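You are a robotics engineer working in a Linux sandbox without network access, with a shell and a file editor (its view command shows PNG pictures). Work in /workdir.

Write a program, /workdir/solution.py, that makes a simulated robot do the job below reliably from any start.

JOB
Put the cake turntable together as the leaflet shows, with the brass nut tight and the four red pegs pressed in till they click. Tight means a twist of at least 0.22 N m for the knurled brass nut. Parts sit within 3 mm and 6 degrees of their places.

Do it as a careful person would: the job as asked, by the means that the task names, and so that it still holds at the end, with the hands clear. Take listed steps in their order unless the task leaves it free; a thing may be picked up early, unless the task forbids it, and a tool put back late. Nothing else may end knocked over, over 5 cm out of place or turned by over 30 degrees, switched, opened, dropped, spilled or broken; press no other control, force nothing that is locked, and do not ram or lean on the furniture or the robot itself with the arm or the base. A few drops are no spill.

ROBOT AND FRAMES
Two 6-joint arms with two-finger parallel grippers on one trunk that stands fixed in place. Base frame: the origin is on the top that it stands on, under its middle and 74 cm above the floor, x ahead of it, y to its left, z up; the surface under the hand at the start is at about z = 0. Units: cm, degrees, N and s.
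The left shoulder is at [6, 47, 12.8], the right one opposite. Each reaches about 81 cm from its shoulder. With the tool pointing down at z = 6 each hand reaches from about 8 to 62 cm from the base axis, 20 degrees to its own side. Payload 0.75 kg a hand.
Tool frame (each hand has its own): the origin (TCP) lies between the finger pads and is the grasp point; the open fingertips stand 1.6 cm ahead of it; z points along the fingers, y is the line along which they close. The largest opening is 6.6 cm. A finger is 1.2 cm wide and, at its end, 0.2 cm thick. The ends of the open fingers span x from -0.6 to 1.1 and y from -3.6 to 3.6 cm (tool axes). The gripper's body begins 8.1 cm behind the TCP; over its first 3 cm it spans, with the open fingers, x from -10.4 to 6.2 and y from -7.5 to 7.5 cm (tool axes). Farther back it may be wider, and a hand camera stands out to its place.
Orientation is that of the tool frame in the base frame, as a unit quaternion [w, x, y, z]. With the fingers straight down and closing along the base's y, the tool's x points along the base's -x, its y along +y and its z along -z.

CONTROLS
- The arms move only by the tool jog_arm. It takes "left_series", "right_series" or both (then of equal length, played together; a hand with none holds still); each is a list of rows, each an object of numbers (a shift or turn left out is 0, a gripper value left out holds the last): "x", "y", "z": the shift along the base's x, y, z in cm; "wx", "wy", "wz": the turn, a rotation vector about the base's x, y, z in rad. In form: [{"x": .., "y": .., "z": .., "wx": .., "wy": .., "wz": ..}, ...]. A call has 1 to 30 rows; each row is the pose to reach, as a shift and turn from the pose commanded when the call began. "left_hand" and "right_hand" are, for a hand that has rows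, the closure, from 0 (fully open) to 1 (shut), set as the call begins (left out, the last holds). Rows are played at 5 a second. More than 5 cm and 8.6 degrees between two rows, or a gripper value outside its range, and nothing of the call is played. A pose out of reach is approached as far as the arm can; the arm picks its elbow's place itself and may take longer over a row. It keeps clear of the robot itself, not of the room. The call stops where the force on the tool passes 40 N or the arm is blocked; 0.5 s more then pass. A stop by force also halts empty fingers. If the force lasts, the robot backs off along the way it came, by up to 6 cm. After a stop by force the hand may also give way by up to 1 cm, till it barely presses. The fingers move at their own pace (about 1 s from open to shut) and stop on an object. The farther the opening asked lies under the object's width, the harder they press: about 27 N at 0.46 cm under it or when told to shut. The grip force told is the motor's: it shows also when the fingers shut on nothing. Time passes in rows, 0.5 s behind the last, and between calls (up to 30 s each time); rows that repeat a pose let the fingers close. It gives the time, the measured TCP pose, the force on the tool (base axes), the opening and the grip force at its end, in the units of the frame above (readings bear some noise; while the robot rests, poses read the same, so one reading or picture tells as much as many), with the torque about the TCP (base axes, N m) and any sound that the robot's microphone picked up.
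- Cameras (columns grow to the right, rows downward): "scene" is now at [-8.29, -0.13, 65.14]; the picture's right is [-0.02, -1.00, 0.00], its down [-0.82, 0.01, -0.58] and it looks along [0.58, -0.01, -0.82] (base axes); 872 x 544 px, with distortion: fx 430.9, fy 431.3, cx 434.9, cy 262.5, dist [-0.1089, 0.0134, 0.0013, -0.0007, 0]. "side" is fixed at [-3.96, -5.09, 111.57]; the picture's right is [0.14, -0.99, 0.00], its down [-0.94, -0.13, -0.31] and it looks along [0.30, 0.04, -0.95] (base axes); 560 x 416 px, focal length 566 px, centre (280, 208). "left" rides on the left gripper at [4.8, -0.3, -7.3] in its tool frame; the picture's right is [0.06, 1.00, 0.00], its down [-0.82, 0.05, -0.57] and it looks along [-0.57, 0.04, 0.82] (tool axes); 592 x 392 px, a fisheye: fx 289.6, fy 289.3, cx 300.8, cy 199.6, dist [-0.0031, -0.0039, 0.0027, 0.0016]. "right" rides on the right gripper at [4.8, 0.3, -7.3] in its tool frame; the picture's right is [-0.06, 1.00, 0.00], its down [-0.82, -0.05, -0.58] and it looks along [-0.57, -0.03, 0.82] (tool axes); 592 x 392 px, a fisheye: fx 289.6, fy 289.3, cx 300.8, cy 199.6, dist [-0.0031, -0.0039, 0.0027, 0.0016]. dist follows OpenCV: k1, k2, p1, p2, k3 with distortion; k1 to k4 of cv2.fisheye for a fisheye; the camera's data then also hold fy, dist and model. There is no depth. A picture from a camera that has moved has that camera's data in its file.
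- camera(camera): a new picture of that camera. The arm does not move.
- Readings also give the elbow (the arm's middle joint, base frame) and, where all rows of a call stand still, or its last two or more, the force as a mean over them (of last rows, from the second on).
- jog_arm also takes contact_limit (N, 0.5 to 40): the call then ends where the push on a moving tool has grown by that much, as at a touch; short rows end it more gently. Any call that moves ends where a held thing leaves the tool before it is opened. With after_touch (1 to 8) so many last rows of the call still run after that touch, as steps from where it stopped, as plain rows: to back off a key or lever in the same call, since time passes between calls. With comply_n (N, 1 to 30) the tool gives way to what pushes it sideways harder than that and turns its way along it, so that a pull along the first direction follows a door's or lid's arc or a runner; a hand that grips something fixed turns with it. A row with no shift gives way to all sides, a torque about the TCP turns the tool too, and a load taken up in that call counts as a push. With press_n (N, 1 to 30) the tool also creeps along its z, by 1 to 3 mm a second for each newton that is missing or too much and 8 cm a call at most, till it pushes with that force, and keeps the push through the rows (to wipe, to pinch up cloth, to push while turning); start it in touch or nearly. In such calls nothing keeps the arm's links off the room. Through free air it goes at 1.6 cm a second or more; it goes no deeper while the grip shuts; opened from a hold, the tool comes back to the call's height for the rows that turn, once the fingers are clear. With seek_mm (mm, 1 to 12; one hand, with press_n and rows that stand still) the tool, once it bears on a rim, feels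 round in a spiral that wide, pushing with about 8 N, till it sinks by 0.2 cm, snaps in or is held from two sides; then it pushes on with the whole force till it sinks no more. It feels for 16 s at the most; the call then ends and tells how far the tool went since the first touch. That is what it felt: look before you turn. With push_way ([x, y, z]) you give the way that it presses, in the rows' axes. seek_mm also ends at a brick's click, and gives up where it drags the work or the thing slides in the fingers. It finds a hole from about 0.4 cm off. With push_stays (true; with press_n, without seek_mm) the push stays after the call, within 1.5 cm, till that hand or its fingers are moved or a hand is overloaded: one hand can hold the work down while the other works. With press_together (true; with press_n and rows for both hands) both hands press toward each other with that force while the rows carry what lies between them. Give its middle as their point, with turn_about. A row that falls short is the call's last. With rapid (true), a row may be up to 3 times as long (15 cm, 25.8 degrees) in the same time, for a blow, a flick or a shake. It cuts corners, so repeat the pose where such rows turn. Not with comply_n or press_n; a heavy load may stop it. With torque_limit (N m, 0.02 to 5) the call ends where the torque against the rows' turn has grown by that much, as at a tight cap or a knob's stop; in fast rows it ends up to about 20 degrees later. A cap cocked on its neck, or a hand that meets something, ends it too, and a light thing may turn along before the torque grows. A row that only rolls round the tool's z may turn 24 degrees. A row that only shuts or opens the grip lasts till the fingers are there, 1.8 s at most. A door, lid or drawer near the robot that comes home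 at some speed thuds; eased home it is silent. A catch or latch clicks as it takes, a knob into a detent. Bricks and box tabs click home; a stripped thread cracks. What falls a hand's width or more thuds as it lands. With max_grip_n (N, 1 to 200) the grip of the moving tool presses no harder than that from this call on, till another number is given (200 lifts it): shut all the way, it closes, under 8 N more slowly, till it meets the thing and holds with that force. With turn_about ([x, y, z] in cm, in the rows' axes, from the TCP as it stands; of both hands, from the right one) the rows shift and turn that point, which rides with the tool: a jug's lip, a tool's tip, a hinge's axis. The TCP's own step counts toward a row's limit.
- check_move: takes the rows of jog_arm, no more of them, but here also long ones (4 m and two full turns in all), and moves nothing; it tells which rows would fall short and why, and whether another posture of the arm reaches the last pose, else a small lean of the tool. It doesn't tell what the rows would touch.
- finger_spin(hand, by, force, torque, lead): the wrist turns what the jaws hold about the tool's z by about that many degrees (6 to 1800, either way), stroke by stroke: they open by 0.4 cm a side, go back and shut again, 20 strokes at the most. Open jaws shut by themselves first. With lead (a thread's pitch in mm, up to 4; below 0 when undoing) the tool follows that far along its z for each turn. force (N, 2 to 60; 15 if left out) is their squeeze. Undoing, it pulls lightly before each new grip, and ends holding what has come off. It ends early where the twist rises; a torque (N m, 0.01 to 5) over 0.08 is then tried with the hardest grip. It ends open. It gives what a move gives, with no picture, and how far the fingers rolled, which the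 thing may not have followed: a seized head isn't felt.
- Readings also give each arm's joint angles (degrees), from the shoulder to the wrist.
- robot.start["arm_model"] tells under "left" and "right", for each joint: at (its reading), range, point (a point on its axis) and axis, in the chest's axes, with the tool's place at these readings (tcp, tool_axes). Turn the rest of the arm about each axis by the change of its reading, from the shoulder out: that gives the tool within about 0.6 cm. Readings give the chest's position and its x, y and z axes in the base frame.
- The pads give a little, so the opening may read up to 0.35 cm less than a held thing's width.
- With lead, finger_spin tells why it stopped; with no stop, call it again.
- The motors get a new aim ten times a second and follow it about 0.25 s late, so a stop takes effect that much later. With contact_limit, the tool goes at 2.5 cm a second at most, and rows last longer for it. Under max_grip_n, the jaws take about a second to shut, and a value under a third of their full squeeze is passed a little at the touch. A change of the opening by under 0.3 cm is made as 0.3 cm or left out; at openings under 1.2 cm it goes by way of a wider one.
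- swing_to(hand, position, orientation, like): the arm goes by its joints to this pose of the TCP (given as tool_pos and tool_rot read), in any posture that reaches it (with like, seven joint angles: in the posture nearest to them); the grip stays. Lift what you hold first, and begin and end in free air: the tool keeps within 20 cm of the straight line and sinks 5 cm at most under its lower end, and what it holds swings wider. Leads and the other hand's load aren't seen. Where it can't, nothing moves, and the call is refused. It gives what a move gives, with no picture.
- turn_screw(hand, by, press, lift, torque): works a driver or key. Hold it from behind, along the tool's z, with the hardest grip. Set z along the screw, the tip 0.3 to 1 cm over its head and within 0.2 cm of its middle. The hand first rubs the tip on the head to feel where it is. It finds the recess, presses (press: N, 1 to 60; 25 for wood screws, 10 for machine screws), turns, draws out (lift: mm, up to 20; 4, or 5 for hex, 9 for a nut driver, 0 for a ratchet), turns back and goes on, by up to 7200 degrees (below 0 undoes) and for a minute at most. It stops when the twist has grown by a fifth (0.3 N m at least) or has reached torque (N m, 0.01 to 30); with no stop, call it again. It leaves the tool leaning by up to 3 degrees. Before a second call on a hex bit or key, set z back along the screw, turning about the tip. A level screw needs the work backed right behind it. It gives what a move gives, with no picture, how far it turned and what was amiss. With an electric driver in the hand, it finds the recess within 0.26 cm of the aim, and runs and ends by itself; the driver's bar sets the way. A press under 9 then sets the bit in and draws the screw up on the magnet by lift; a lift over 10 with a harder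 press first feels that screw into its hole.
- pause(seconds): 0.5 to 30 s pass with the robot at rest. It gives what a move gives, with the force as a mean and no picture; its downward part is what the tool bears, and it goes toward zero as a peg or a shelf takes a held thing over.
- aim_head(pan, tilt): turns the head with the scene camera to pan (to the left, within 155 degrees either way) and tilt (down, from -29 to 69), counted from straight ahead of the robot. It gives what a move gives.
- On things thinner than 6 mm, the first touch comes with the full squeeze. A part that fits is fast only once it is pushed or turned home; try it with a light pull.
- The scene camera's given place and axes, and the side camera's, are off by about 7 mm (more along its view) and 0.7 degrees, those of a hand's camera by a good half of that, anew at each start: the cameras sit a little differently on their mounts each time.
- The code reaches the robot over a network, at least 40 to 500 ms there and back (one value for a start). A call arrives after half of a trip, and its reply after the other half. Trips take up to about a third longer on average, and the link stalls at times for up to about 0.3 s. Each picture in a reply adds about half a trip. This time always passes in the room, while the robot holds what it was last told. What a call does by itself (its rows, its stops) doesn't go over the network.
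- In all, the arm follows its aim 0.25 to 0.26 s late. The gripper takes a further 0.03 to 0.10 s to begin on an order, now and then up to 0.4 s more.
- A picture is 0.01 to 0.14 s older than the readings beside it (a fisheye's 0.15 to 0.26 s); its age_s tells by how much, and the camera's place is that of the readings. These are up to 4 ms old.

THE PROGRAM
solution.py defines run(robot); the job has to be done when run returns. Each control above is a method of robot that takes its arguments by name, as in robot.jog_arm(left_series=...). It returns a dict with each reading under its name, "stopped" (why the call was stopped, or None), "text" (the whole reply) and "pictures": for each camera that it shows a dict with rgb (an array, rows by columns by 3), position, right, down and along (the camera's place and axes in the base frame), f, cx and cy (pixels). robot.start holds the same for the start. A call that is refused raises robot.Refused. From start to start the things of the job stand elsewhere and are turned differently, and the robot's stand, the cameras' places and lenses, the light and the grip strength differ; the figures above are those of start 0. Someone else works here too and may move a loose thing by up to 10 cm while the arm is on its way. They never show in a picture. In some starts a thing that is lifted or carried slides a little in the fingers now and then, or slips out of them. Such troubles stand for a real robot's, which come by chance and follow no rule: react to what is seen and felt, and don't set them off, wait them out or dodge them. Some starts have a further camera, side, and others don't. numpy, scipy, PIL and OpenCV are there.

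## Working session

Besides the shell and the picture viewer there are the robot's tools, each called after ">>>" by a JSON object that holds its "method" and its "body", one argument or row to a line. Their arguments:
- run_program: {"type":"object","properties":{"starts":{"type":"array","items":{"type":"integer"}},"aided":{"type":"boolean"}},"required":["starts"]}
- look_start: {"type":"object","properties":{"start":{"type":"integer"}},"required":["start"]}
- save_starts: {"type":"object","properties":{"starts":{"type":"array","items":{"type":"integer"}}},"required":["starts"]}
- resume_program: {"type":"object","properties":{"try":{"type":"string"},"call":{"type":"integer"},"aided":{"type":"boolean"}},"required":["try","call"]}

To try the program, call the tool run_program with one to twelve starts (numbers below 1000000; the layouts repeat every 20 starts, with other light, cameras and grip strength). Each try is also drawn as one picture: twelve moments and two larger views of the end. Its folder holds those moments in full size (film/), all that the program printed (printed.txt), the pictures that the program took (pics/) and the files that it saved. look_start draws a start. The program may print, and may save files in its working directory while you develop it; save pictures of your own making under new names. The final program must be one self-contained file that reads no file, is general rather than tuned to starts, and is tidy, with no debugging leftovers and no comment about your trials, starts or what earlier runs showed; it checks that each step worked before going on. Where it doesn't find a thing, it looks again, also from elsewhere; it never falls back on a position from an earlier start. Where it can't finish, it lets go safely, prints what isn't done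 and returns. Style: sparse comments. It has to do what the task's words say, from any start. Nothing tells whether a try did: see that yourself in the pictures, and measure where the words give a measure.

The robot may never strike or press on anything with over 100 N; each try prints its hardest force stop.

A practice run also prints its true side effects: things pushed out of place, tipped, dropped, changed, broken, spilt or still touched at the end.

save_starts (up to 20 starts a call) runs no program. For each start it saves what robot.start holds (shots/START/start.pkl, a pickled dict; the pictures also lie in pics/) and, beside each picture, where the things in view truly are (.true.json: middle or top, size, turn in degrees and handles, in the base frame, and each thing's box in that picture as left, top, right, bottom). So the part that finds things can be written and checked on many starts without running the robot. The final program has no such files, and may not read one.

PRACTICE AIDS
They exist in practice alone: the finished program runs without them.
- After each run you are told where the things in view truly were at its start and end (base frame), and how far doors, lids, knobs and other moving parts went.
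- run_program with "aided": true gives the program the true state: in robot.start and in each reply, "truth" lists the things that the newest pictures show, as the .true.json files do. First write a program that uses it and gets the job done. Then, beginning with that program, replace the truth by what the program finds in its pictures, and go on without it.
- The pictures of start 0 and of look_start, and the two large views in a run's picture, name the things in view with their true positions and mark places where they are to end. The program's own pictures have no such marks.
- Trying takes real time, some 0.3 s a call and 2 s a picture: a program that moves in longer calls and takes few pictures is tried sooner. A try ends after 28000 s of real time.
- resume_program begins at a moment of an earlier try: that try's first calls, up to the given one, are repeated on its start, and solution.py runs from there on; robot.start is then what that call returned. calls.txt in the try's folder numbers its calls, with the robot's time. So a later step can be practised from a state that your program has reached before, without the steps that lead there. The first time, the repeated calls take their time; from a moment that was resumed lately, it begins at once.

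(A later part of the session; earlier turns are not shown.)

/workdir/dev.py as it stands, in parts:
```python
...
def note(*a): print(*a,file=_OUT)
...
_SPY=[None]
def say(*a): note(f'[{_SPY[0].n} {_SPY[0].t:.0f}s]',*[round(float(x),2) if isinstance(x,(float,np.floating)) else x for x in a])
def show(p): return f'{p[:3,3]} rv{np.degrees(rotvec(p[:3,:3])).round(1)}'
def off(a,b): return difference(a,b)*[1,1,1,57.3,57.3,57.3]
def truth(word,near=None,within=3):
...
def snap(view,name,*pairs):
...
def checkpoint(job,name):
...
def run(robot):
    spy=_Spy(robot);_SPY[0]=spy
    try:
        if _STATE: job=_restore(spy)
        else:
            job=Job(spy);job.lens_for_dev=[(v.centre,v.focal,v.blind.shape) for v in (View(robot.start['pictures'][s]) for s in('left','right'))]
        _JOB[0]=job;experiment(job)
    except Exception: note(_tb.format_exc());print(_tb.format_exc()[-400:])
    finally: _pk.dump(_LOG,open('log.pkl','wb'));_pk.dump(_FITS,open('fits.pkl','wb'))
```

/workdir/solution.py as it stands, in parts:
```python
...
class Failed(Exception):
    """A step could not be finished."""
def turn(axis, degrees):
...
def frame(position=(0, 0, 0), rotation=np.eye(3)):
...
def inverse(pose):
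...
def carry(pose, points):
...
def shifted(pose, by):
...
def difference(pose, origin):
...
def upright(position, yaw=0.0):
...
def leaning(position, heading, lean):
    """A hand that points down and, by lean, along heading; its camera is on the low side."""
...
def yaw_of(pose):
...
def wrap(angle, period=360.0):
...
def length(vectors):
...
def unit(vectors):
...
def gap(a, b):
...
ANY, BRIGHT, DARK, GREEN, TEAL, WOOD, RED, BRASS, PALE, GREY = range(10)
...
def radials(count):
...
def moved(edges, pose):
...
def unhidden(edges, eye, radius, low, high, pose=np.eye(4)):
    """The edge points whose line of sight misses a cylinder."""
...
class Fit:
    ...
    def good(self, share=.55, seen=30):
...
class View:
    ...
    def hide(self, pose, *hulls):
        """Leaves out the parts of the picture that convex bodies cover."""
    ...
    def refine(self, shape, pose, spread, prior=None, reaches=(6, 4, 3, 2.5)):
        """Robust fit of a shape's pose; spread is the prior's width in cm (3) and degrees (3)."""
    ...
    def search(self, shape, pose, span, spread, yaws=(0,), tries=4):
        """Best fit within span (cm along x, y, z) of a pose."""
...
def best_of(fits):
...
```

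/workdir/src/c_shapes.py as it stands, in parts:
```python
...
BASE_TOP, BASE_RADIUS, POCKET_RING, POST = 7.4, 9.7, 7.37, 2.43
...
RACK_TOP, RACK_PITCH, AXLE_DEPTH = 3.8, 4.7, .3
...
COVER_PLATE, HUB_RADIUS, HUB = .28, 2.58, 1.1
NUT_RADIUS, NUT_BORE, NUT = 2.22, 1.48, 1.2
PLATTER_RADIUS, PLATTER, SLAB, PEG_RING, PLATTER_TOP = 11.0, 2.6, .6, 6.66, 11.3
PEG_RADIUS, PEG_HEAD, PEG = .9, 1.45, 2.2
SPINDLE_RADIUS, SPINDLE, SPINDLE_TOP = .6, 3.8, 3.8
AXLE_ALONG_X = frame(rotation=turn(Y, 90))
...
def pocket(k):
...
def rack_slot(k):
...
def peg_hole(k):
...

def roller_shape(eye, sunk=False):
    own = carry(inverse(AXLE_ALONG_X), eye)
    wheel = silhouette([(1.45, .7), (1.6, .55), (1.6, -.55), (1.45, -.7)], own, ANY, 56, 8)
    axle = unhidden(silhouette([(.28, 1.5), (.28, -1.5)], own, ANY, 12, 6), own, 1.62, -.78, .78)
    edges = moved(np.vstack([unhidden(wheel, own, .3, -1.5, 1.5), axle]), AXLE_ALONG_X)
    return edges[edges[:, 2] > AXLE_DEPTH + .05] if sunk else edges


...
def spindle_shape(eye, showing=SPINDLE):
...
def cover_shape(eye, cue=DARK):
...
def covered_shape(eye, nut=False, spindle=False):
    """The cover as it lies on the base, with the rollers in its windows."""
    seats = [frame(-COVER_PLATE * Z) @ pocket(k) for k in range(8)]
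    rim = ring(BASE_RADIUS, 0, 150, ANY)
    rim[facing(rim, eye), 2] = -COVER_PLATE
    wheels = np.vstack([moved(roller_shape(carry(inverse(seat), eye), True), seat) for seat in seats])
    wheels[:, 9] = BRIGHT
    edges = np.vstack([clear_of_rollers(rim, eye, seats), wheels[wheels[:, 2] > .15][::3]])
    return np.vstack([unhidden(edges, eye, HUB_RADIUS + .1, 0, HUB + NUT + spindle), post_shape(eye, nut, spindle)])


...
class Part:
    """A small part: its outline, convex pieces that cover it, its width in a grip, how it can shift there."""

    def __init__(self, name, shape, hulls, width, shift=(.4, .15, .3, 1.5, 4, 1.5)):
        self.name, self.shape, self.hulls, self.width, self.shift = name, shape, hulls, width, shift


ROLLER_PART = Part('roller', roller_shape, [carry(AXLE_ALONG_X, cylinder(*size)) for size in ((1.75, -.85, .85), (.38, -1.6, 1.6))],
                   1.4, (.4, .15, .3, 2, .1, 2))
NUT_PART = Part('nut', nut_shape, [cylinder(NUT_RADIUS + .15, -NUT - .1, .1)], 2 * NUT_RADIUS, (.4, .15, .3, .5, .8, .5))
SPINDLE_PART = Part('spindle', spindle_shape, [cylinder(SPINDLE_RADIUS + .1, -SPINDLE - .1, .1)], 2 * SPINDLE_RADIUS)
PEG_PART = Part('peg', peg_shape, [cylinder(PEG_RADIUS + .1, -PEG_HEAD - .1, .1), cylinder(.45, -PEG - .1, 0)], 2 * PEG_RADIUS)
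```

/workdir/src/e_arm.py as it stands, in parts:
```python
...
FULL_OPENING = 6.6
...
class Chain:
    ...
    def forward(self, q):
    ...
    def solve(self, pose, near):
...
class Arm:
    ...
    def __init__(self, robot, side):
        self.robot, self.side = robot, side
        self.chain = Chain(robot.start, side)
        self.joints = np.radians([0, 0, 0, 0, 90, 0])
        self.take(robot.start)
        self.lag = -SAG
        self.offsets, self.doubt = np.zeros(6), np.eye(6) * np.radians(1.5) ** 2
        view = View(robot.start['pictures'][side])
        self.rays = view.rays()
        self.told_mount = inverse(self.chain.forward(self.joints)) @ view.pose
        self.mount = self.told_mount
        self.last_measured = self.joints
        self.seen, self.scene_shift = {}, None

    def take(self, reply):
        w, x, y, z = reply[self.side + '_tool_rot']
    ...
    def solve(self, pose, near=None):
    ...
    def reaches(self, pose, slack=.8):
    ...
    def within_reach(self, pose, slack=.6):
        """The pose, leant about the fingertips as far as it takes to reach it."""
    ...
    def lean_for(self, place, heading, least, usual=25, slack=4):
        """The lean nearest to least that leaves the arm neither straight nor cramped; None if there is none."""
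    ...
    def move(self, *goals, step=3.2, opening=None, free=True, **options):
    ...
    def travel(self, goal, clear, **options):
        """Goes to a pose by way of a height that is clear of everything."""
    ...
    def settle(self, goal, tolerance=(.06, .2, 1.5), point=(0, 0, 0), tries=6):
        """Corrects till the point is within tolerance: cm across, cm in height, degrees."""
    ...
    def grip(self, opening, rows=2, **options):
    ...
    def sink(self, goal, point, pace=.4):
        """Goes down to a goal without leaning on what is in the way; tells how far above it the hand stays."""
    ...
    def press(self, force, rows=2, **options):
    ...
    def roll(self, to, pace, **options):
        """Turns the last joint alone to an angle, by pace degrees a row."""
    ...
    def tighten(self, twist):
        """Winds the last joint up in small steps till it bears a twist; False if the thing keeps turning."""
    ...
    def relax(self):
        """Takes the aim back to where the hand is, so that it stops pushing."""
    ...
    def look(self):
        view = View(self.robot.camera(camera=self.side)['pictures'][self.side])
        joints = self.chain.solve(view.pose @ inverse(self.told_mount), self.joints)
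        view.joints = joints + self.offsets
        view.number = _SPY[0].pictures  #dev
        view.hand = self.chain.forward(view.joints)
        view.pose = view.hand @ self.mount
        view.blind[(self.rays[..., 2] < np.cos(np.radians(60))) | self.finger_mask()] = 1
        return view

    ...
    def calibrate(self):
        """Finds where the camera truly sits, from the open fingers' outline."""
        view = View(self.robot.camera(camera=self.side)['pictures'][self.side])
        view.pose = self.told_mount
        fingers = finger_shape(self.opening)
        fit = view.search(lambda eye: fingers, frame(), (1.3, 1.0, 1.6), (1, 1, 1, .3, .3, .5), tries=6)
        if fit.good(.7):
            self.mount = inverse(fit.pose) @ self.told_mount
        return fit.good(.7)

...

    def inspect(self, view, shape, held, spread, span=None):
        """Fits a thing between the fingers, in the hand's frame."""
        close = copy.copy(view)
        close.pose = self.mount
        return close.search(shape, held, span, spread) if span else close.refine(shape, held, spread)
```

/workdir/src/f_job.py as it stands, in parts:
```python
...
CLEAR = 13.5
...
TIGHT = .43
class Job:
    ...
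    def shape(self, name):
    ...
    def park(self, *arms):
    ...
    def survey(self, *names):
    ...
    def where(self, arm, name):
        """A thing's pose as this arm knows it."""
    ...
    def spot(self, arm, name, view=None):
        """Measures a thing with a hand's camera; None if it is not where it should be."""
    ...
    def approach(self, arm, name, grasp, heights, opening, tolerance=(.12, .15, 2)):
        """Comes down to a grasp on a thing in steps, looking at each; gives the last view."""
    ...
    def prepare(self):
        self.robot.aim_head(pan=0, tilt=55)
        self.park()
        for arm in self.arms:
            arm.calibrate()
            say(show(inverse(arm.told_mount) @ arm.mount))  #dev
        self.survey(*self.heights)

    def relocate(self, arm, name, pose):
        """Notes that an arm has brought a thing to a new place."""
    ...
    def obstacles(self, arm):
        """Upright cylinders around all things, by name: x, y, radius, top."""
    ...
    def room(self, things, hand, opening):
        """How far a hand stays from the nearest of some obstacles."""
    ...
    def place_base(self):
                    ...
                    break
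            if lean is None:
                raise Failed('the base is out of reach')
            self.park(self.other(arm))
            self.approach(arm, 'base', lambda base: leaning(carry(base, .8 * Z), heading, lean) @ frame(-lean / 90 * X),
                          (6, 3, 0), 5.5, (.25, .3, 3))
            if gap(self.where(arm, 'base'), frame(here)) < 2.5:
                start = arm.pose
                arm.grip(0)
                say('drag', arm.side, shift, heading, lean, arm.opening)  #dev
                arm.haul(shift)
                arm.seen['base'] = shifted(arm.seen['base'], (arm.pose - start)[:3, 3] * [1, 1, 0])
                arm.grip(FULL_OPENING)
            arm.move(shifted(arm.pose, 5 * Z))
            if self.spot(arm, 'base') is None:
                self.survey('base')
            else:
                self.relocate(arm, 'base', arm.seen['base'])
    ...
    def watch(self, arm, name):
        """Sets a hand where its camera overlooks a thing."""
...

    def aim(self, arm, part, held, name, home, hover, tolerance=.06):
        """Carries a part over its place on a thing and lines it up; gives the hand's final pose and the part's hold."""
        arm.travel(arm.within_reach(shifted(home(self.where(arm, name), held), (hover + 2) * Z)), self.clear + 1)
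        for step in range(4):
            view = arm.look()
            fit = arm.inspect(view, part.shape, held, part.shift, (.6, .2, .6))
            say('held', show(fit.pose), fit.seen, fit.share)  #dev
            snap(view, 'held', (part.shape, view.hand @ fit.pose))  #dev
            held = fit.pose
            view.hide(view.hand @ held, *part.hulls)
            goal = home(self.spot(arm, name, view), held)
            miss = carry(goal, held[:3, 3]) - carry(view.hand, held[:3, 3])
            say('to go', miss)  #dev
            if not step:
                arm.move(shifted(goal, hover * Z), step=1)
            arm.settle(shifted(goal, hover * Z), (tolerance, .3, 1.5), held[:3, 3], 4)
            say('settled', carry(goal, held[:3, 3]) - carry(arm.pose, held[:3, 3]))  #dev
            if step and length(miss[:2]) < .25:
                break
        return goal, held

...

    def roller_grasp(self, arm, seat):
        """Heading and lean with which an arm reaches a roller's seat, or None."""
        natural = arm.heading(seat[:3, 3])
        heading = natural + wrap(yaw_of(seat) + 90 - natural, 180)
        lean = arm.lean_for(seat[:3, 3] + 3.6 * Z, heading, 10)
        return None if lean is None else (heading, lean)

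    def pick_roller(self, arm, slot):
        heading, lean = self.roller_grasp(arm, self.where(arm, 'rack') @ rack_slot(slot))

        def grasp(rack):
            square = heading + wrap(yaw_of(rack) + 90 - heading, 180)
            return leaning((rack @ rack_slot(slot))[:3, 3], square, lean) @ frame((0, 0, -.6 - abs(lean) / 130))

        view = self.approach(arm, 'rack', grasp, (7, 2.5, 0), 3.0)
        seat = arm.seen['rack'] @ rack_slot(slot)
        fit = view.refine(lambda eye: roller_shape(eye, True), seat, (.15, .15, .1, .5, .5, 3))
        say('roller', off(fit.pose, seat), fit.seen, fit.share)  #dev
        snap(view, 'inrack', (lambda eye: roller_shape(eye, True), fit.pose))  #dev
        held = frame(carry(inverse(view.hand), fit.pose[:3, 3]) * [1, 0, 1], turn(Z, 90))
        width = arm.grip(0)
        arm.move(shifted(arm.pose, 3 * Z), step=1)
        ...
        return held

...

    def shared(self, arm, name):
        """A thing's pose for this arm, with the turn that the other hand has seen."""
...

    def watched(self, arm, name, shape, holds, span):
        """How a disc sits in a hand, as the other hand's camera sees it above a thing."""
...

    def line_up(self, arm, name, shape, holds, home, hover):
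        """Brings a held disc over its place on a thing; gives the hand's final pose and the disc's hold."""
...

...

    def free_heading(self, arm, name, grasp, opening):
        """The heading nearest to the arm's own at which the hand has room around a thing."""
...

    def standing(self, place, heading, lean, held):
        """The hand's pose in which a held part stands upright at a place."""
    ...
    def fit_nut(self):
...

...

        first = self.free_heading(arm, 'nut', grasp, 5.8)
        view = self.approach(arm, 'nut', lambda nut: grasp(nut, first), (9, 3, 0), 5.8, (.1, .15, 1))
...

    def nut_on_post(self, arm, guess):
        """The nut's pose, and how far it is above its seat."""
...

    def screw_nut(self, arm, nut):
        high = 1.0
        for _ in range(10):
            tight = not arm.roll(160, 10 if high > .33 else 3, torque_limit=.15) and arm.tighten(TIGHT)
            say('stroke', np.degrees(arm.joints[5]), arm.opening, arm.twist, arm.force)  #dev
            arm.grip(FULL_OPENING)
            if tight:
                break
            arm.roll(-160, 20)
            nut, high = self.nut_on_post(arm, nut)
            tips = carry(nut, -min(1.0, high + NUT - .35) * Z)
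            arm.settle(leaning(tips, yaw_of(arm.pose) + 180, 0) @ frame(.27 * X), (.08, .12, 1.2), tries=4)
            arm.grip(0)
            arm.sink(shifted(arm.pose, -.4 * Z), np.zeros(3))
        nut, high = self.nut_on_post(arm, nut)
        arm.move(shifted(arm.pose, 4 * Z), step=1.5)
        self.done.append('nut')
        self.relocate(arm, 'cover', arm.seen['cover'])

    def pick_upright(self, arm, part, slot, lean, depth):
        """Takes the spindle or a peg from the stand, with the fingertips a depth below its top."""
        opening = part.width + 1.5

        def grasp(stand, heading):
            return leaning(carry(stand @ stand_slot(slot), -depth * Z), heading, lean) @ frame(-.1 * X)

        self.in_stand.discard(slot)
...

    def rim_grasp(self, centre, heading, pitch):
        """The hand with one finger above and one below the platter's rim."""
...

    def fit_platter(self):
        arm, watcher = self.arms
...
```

View /workdir/m1.png

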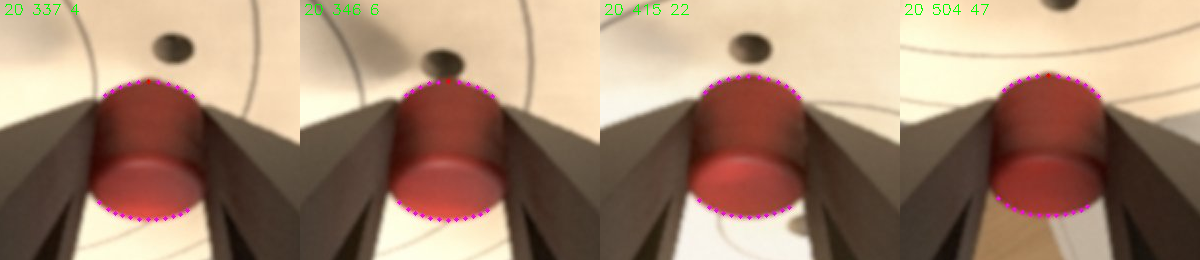

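```bash
cd /workdir; cp -r src src_v1; python3 - <<'E'
s=open('src/e_arm.py').read()
s=s.replace('''        joints = self.chain.solve(view.pose @ inverse(self.told_mount), self.joints)
        view.joints = joints + self.offsets
''','''        view.joints = self.joints + self.offsets
''')
s=s.replace('''        self.told_mount = inverse(self.chain.forward(self.joints)) @ view.pose
        self.mount = self.told_mount
''','''        self.mount = inverse(self.chain.forward(self.joints)) @ view.pose
''')
s=s.replace("        view.pose = self.told_mount\n","        view.pose = self.mount\n").replace("self.mount = inverse(fit.pose) @ self.told_mount","self.mount = inverse(fit.pose) @ self.mount")
s=s.replace("        self.seen, self.scene_shift = {}, None\n","        self.seen, self.scene_shift = {}, None\n        self.part = self.held = self.origin = None\n")
s=s.replace('''    def inspect(self, view, shape, held, spread, span=None):
        """Fits a thing between the fingers, in the hand's frame."""
        close = copy.copy(view)
        close.pose = self.mount
        return close.search(shape, held, span, spread) if span else close.refine(shape, held, spread)
''','''    def inspect(self, view, shape, held, spread, span):
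        """Fits a thing between the fingers, in the hand's frame."""
        close = copy.copy(view)
        close.pose = self.mount
        return close.search(shape, held, span, spread)

    def holds(self, part):
        return abs(self.opening + .1 - part.width) < .3

    def heard(self, sound):
        return sound in str(self.reply.get('heard'))
''')
open('src/e_arm.py','w').write(s)

s=open('src/c_shapes.py').read()
s+='''COVER_PART = Part('cover', lambda eye: cover_shape(eye, ANY), [], 2 * HUB_RADIUS)
PLATTER_PART = Part('platter', platter_shape, [], .95)
'''
s=s.replace('"""A small part: its','"""A part: its').replace("shift=(.4, .15, .3, 1.5, 4, 1.5)","shift=(.15, .1, .12, 1, 1.5, 1)")
open('src/c_shapes.py','w').write(s)

s=open('src/f_job.py').read()
def sub(a,b,n=1):
    global s
    assert s.count(a)>=1,a
    s=s.replace(a,b)
def between(a,b,new):
    global s
    i=s.index(a);j=s.index(b,i) if b else len(s)
    s=s[:i]+new+s[j:]
sub("            say(show(inverse(arm.told_mount) @ arm.mount))  #dev\n","")
sub("            arm.calibrate()\n","""            for roll in (0, 30, -30, 60):
                if roll:
                    arm.roll(roll, 20)
                if arm.calibrate():
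                    break
""")
between("    def aim(self","    def roller_grasp",'''    def take(self, arm, part, held, *lift):
        """Shuts the hand on a part and lifts it."""
        arm.origin = arm.pose, arm.opening
        arm.grip(0)
        arm.move(*lift or [arm.within_reach(shifted(arm.pose, 3 * Z))], step=1)
        arm.part, arm.held = part, held
        say('width', part.name, arm.opening, show(held))  #dev
        if not arm.holds(part):
            self.put_back(arm)
            raise Failed(f'the {part.name} was not caught')

    def release(self, arm, opening, *retreat):
        arm.relax()
        arm.part = None
        arm.grip(opening)
        arm.move(*retreat or [arm.within_reach(shifted(arm.pose, 3.5 * Z))], step=1.5)

    def put_back(self, arm):
        """Sets down what a hand holds where it was taken from."""
        pose, opening = arm.origin
        if arm.opening > .3:
            arm.travel(shifted(pose, 1.5 * Z), self.clear, step=2)
            arm.settle(shifted(pose, 1.5 * Z), (.1, .3, 2), tries=3)
            arm.sink(pose, np.zeros(3))
        self.release(arm, opening)

    def check_hold(self, arm):
        if not arm.holds(arm.part):
            raise Failed(f'the {arm.part.name} left the hand')

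    def sight(self, arm, name):
        """Measures a held part and the thing under it in one picture."""
        self.check_hold(arm)
        view, part = arm.look(), arm.part
        fit = arm.inspect(view, part.shape, arm.held, part.shift, (.4, .15, .4))
        if not fit.good(.75, 15):
            fit = best_of([fit] + [arm.inspect(view, part.shape, frame(arm.held[:3, 3], turn(Y, pitch) @ arm.held[:3, :3]),
                                               (.6, .1, .6, 2, 8, 2), (1, .15, 1)) for pitch in (0, -15, 15)])
            arm.held = fit.pose
        say('held', off(fit.pose, arm.held), fit.seen, fit.share, arm.opening)  #dev
        snap(view, 'held', (part.shape, view.hand @ fit.pose))  #dev
        view.hide(view.hand @ fit.pose, *part.hulls)
        pose = self.spot(arm, name, view)
        if pose is None:
            self.survey(name)
            raise Failed(f'the {name} was not where it had been')
        return pose, fit.pose

    def aim(self, arm, name, home, hover, tolerance=.06):
        """Carries a part over its place on a thing and lines it up; gives the hand's final pose and the part's hold."""
        above = arm.within_reach(shifted(home(self.where(arm, name), arm.held), (hover + 2) * Z))
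        if gap(arm.pose, above) > 2.5 or arm.pose[2, 3] < above[2, 3] - 2:
            arm.travel(above, self.clear + 1)
        for step in range(5):
            pose, held = self.sight(arm, name)
            goal, point = home(pose, held), held[:3, 3]
            miss = carry(goal, point) - carry(arm.pose, point)
            say('to go', miss)  #dev
            if not step:
                arm.move(shifted(goal, (hover + .2) * Z), step=1)
            arm.settle(shifted(goal, hover * Z), (tolerance, .2, 1.5), point, 4)
            say('settled', carry(goal, point) - carry(arm.pose, point))  #dev
            if step and length(miss[:2]) < .25:
                break
        self.check_hold(arm)
        return goal, held

    def insert(self, arm, goal, point, depth, force=5):
        """Lowers a part that meets its hole's rim depth above its place, feeling for the hole if it has to."""
        first = max(depth - 1.0, 0)
        above = arm.sink(shifted(goal, first * Z), point, .25) + first
        say('insert', depth, above, carry(goal, point) - carry(arm.pose, point), arm.force)  #dev
        if above > depth - .3:
            arm.press(force, seek_mm=4)
        else:
            arm.sink(shifted(goal, -.2 * Z), point)
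        say('inserted', carry(goal, point) - carry(arm.pose, point), arm.force)  #dev
        if (carry(arm.pose, point) - carry(goal, point))[2] > .9:
            self.withdraw(arm, depth)

    def withdraw(self, arm, height):
        arm.relax()
        arm.move(arm.within_reach(shifted(arm.pose, height * Z)), step=.6)
        raise Failed(f'the {arm.part.name} did not go in')

    def sits(self, view, shape, seat, share=.65):
        """Whether a picture shows a part in its seat."""
        fit = view.refine(shape, seat, (.1, .1, .06, .5, .5, 2), reaches=(5, 4, 3, 2.5))
        say('sits', off(fit.pose, seat), fit.seen, fit.share)  #dev
        snap(view, 'sits', (shape, fit.pose))  #dev
        return fit.good(share, 12) and length((fit.pose - seat)[:3, 3]) < .3

''')
between("    def pick_roller","    def shared",'''    def pick_roller(self, arm):
        slot = min(self.in_rack)
        heading, lean = self.roller_grasp(arm, self.where(arm, 'rack') @ rack_slot(slot))

        def grasp(rack):
            square = heading + wrap(yaw_of(rack) + 90 - heading, 180)
            return leaning((rack @ rack_slot(slot))[:3, 3], square, lean) @ frame((0, 0, -.6 - abs(lean) / 130))

        view = self.approach(arm, 'rack', grasp, (7, 2.5, 0), 3.0)
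        seat = arm.seen['rack'] @ rack_slot(slot)
        if not self.sits(view, sunk_roller, seat):
            say('NOT IN RACK')  #dev
        self.take(arm, ROLLER_PART, frame(carry(inverse(view.hand), seat[:3, 3]) * [1, 0, 1], turn(Z, 90)))
        self.in_rack.discard(slot)

    def seat_roller(self, arm, k):
        heading, lean = self.roller_grasp(arm, self.where(arm, 'base') @ pocket(k))

        def home(base, held):
            square = heading + wrap(yaw_of(base @ pocket(k)) + 90 - heading, 180)
            return leaning((base @ pocket(k))[:3, 3], square, lean) @ frame(-held[:3, 3])

        goal, held = self.aim(arm, 'base', home, 2.5)
        above = arm.sink(goal, held[:3, 3])
        if above > .6:
            above = arm.sink(goal, held[:3, 3])
        say('down', above, carry(goal, held[:3, 3]) - carry(arm.pose, held[:3, 3]), arm.force)  #dev
        if above > 1:
            self.withdraw(arm, 2)
        self.release(arm, 3)
        self.in_base.add(k)
        view = arm.look()
        base = self.spot(arm, 'base', view)
        say(truth('roller', (arm.seen['base'] @ pocket(k))[:3, 3]))  #dev
        if base is None or not self.sits(view, sunk_roller, base @ pocket(k)):
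            say('NOT SEATED')  #dev

    def fit_roller(self):
        empty = [k for k in range(8) if k not in self.in_base]
        seats = {k: self.where(self.right, 'base') @ pocket(k) for k in empty}
        far = [k for k in empty if (self.roller_grasp(self.right, seats[k]) or (0, 90))[1] > 25]
        arm, other = self.arms if far else self.arms[::-1]
        k = max(far or empty, key=lambda k: length(seats[k][:3, 3] - arm.chain.shoulder))
        self.park(other)
        if not arm.part:
            self.pick_roller(arm)
        self.seat_roller(arm, k)

''')
between("    def line_up","    def free_heading",'''    def line_up(self, arm, name, holds, home, hover):
        """Brings a held disc over its place on a thing; gives the hand's final pose."""
        for step in range(7):
            self.check_hold(arm)
            arm.held = held = self.watched(arm, name, arm.part.shape, holds, (.5, .5, .5) if step else (2, 2, 1.2))
            holds, goal = [held], home(self.shared(arm, name), held)
            miss = difference(shifted(goal, hover * Z) @ held, arm.pose @ held)
            if length(miss[:2]) < .08 + .015 * step and abs(miss[2]) < .4 and np.degrees(length(miss[3:])) < 2:
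                break
            if miss[2] < -2:
                arm.move(shifted(goal, (hover + .8) * Z), step=1)
            else:
                arm.settle(shifted(goal, hover * Z), (.05, .3, 1.5), held[:3, 3], 2)
        return goal

    def fit_cover(self):
        arm, watcher = self.right, self.left
        base = self.where(arm, 'base')
        heading = arm.heading(base[:3, 3])
        if not arm.part:
            self.park(watcher)
            cover = self.where(arm, 'cover')
            lean, natural = arm.lean_for(base[:3, 3] + 5 * Z, heading, 10), arm.heading(cover[:3, 3])
            first = natural + wrap(heading + yaw_of(cover) - yaw_of(base) - natural, 45)
            view = self.approach(arm, 'cover', lambda pose: leaning(carry(pose, (.15 + lean / 115) * Z), first, lean) @ frame(-.15 * X),
                                 (6, 2.5, 0), FULL_OPENING)
            held = inverse(view.hand) @ arm.seen['cover']
            held[1, 3] = 0
            self.take(arm, COVER_PART, held)
        self.watch(watcher, 'base')
        yaw = 45 * round((yaw_of(leaning(Z, heading, 0) @ arm.held) - yaw_of(base)) / 45)

        def home(base, held):
            return base @ upright(COVER_PLATE * Z, yaw) @ inverse(held)

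        arm.travel(shifted(home(self.where(arm, 'base'), arm.held), (POST + 1.8) * Z), self.clear, step=2.5)
        goal = self.line_up(arm, 'base', [arm.held], home, POST + .6)
        self.insert(arm, goal, arm.held[:3, 3], POST)
        cover = arm.pose @ self.watched(arm, 'base', COVER_PART.shape, [arm.held], (.5, .5, 1))
        if cover[2, 3] > BASE_TOP + COVER_PLATE + .7:
            self.withdraw(arm, POST + .5)
        self.release(arm, FULL_OPENING, arm.within_reach(shifted(arm.pose, 5 * Z)))
        self.done.append('cover')
        self.heights['cover'] = BASE_TOP + COVER_PLATE
        self.relocate(watcher, 'cover', watcher.seen['base'])
        self.park(arm)
        if not self.sits(watcher.look(), self.shape('cover'), shifted(watcher.seen['base'], COVER_PLATE * Z)):
            say('NOT SEATED')  #dev
        say(truth('cover'), truth('base'))  #dev

''')
between("        first = self.free_heading(arm, 'nut'","    def nut_on_post",'''        if not arm.part:
            first = self.free_heading(arm, 'nut', grasp, 5.8)
            view = self.approach(arm, 'nut', lambda nut: grasp(nut, first), (9, 3, 0), 5.8, (.1, .15, 1))
            held = inverse(view.hand) @ arm.seen['nut']
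            held[1, 3] = 0
            self.take(arm, NUT_PART, held)
        heading = arm.heading(self.where(arm, 'cover')[:3, 3])
        goal, held = self.aim(arm, 'cover', lambda cover, held: leaning(carry(cover, (HUB + NUT) * Z), heading, 0) @ frame(-held[:3, 3]),
                              POST - COVER_PLATE - HUB + .6)
        above = arm.sink(shifted(goal, -.1 * Z), held[:3, 3], .25)
        say('nut sunk', above)  #dev
        self.screw_nut(arm, arm.pose @ held)

''')
between("    def screw_nut","    def pick_upright",'''    def screw_nut(self, arm, nut):
        """Turns the nut stroke by stroke till it is down and has proved tight in two grips."""
        high, proofs, arm.part = 1.0, 0, None
        for _ in range(14):
            start = np.degrees(arm.joints[5])
            tight = not arm.roll(160, 10 if high > .4 else 3, torque_limit=.15) and arm.tighten(TIGHT)
            turned = np.degrees(arm.joints[5]) - start
            say('stroke', turned, arm.opening, arm.twist, arm.force)  #dev
            arm.grip(FULL_OPENING)
            if not tight or np.degrees(arm.joints[5]) > 100:
                arm.roll(-160, 20)
            nut, high = self.nut_on_post(arm, nut)
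            proofs = (1 + proofs * (turned < 25)) * (tight and high < .55)
            if proofs == 2:
                break
            tips = carry(nut, -min(1.0, high + NUT - .35) * Z)
            arm.settle(leaning(tips, yaw_of(arm.pose) + 180, 0) @ frame(.27 * X), (.08, .12, 1.2), tries=4)
            arm.grip(0)
            arm.sink(shifted(arm.pose, -.4 * Z), np.zeros(3))
        self.release(arm, FULL_OPENING)
        if proofs < 2:
            raise Failed('the nut did not come tight')
        self.done.append('nut')
        self.relocate(arm, 'cover', arm.seen['cover'])

''')
between("        arm.grip(0)\n        arm.move(shifted(arm.pose, 3 * Z), step=.8)","    def rim_grasp",'''        self.take(arm, part, held)
        self.in_stand.discard(slot)

    def fit_spindle(self):
        arm = self.left
        centre = self.where(arm, 'cover')[:3, 3]
        heading = arm.heading(centre)
        lean = arm.lean_for(centre + 7 * Z, heading, 15)
        if not arm.part:
            self.pick_upright(arm, SPINDLE_PART, 0, lean, .9)
        depth, top = SPINDLE - SPINDLE_TOP + POST, (SPINDLE_TOP - COVER_PLATE) * Z
        goal, held = self.aim(arm, 'cover', lambda cover, held: self.standing(carry(cover, top), heading, lean, held), depth + .4, .04)
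        self.insert(arm, goal, carry(held, -SPINDLE * Z), depth)
        self.release(arm, 3)
        self.done.append('spindle')
        view = arm.look()
        cover = self.spot(arm, 'cover', view)
        say(truth('spindle'), truth('base'))  #dev
        if cover is None or not self.sits(view, lambda eye: spindle_shape(eye, SPINDLE_TOP - POST - .2), cover @ frame(top)):
            say('NOT SEATED')  #dev

''')
between("    def fit_platter",None,'''    def pick_platter(self, arm):
        platter, cover = self.where(arm, 'platter'), self.where(arm, 'cover')
        swing = wrap(yaw_of(cover) - yaw_of(platter), 45)
        things = self.obstacles(arm)
        del things['platter']

        def merit(heading):
            pick = self.rim_grasp(platter[:3, 3], heading, 30)
            place = self.rim_grasp(np.r_[cover[:2, 3], PLATTER_TOP], heading + swing, 0)
            rooms = self.room(things, pick, 4), self.room({'': things['stand'] + things['rack']}, place, 3)
            return min(*rooms, 2.5) - abs(heading + 85) / 100 - 9 * (not (arm.reaches(pick) and arm.reaches(place)))

        heading = max(range(-125, -44, 10), key=merit)
        say('heading', heading, merit(heading), swing)  #dev
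        self.approach(arm, 'platter', lambda pose: self.rim_grasp(pose[:3, 3], heading, 30) @ frame(-4 * Z), (8, 3, 0), 4, (.2, .15, 1.5))
        platter = arm.seen['platter']
        grasp = self.rim_grasp(platter[:3, 3], heading, 30)
        arm.move(grasp, step=1)
        arm.settle(grasp, (.15, .2, 2), tries=3)
        level = inverse(self.rim_grasp(np.zeros(3), heading, 0)) @ upright(turn(Z, heading) @ (.45, 0, .3), yaw_of(platter))
        self.take(arm, PLATTER_PART, frame(rotation=turn(X, 8)) @ level,
                  *[self.rim_grasp(platter[:3, 3] + up * Z, heading, pitch) for up, pitch in ((8, 0), (14, -6))])

    def fit_platter(self):
        arm, watcher = self.arms
        if not arm.part:
            self.park(arm)
            self.watch(watcher, 'cover')
            self.pick_platter(arm)
        cover = self.where(arm, 'cover')
        yaw = 45 * round((yaw_of(arm.pose @ arm.held) - yaw_of(cover)) / 45)

        def home(cover, held):
            seat = cover @ upright((PLATTER_TOP - self.heights['cover']) * Z, yaw)
            hand = seat @ inverse(held)
            excess = max(np.degrees(np.arcsin(hand[2, 2])) - 6, 0)
            return frame(seat[:3, 3], turn(unit(np.cross(Z, hand[:3, 2])), excess) @ seat[:3, :3]) @ inverse(held)

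        arm.travel(shifted(home(cover, arm.held), 7 * Z), self.clear, step=1.6)
        goal = self.line_up(arm, 'cover', [frame(rotation=turn(X, droop)) @ arm.held for droop in (0, -5, 5)], home, 1.5)
        seat, lying = carry(goal, arm.held[:3, 3]), arm.held
        for wobble in np.vstack([np.zeros((2, 3)), .15 * radials(6)]):
            arm.sink(shifted(goal, wobble - .15 * Z), arm.held[:3, 3], .25)
            lying = self.watched(arm, 'cover', platter_shape, [lying], (.5, .5, .8))
            if carry(arm.pose, lying[:3, 3])[2] < seat[2] + .3:
                break
            goal = shifted(goal, (seat - carry(goal, lying[:3, 3])) * [1, 1, 0])
        else:
            self.withdraw(arm, 3)
        platter = arm.pose @ lying
        self.release(arm, 2.6, arm.pose @ frame(-5 * Z))
        self.done.append('platter')
        self.heights['platter'], self.clear = PLATTER_TOP, CLEAR + 2.5
        self.relocate(arm, 'platter', platter)
        self.park(arm)
        platter = arm.pose @ self.watched(arm, 'cover', platter_shape, [inverse(arm.pose) @ platter], (.5, .5, .8))
        if platter[2, 3] > PLATTER_TOP + .3:
            say('NOT SEATED')  #dev

    def fit_peg(self):
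        arm, k = self.left, len(self.in_platter)
        self.park(self.right)
        hole = (self.where(arm, 'platter') @ peg_hole(k))[:3, 3]
        heading = arm.heading(hole)
        lean = arm.lean_for(hole + 4 * Z, heading, 20)
        if not arm.part:
            self.pick_upright(arm, PEG_PART, max(self.in_stand), lean, .95)
        aside = turn(Z, heading) @ ((0, 0, 0), (0, 0, 0), (.15, 0, 0), (-.15, 0, 0), (0, .15, 0), (0, -.15, 0))[self.misses % 6]
        goal, held = self.aim(arm, 'platter', lambda platter, held: self.standing(carry(platter @ peg_hole(k), PEG_HEAD * Z) + aside,
                                                                                  heading, lean, held), PEG - PEG_HEAD + .3, .04)
        point = carry(held, -PEG * Z)
        arm.sink(shifted(goal, .1 * Z), point, .25)
        touch = carry(arm.pose, point)[2]
        say('sunk', carry(goal, point) - carry(arm.pose, point), arm.force)  #dev
        for force in (12, 16, 20, 25):
            arm.press(force, 5)
            say('press', force, carry(goal, point) - carry(arm.pose, point), arm.force)  #dev
            if arm.heard('snap') or touch - carry(arm.pose, point)[2] < .1:
                break
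        if not arm.heard('snap'):
            self.withdraw(arm, 1.2)
        self.release(arm, 3.3)
        self.in_platter.add(k)
        view = arm.look()
        platter = self.spot(arm, 'platter', view)
        say(truth('peg', hole, 2), truth('platter'), truth('base'))  #dev
        if platter is None or not self.sits(view, peg_shape, platter @ peg_hole(k) @ frame(PEG_HEAD * Z)):
            say('NOT SEATED')  #dev

    def persist(self, step, tries=6):
        """Repeats a step that has failed, from where things are then."""
        for self.misses in range(tries):
            checkpoint(self, step.__name__)  #dev
            try:
                return step()
            except Failed as trouble:
                say('TROUBLE', trouble)  #dev
                if self.misses == tries - 1:
                    raise
                for arm in self.arms:
                    if arm.part:
                        arm.grip(0, 5)
                        if not arm.holds(arm.part):
                            say('LOST', arm.part.name, arm.opening)  #dev
                            self.park()  #dev
                            self.robot.camera(camera='scene')  #dev
                            raise

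    def assemble(self):
        self.prepare()
        for step in (self.place_base, *[self.fit_roller] * 8, self.fit_cover, self.fit_nut, self.fit_spindle,
                     self.fit_platter, *[self.fit_peg] * 4):
            self.persist(step)
        self.park()
''')
open('src/f_job.py','w').write(s)
s=open('src/c_shapes.py').read()
s=s.replace('''def roller_shape(eye, sunk=False):''','''def roller_shape(eye):''').replace('''    edges = moved(np.vstack([unhidden(wheel, own, .3, -1.5, 1.5), axle]), AXLE_ALONG_X)
    return edges[edges[:, 2] > AXLE_DEPTH + .05] if sunk else edges
''','''    return moved(np.vstack([unhidden(wheel, own, .3, -1.5, 1.5), axle]), AXLE_ALONG_X)


def sunk_roller(eye):
    edges = roller_shape(eye)
    return edges[edges[:, 2] > AXLE_DEPTH + .05]
''').replace("moved(roller_shape(carry(inverse(seat), eye), True), seat)","moved(sunk_roller(carry(inverse(seat), eye)), seat)")
open('src/c_shapes.py','w').write(s)
s=open('dev.py').read()
s=s.replace("def say(*a): note(","def say(*a):\n    if a and isinstance(a[0],str) and a[0][:3].isupper(): print(f'[{_SPY[0].n}]',*a)\n    note(")
s=s.replace("print(_tb.format_exc()[-400:])","print(_tb.format_exc()[-250:])")
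open('dev.py','w').write(s)
E
python3 build.py dev; python3 -m pyflakes solution.py 2>&1 | head; python3 -c "import solution"
```

```text
python3.13: No module named pyflakes
```

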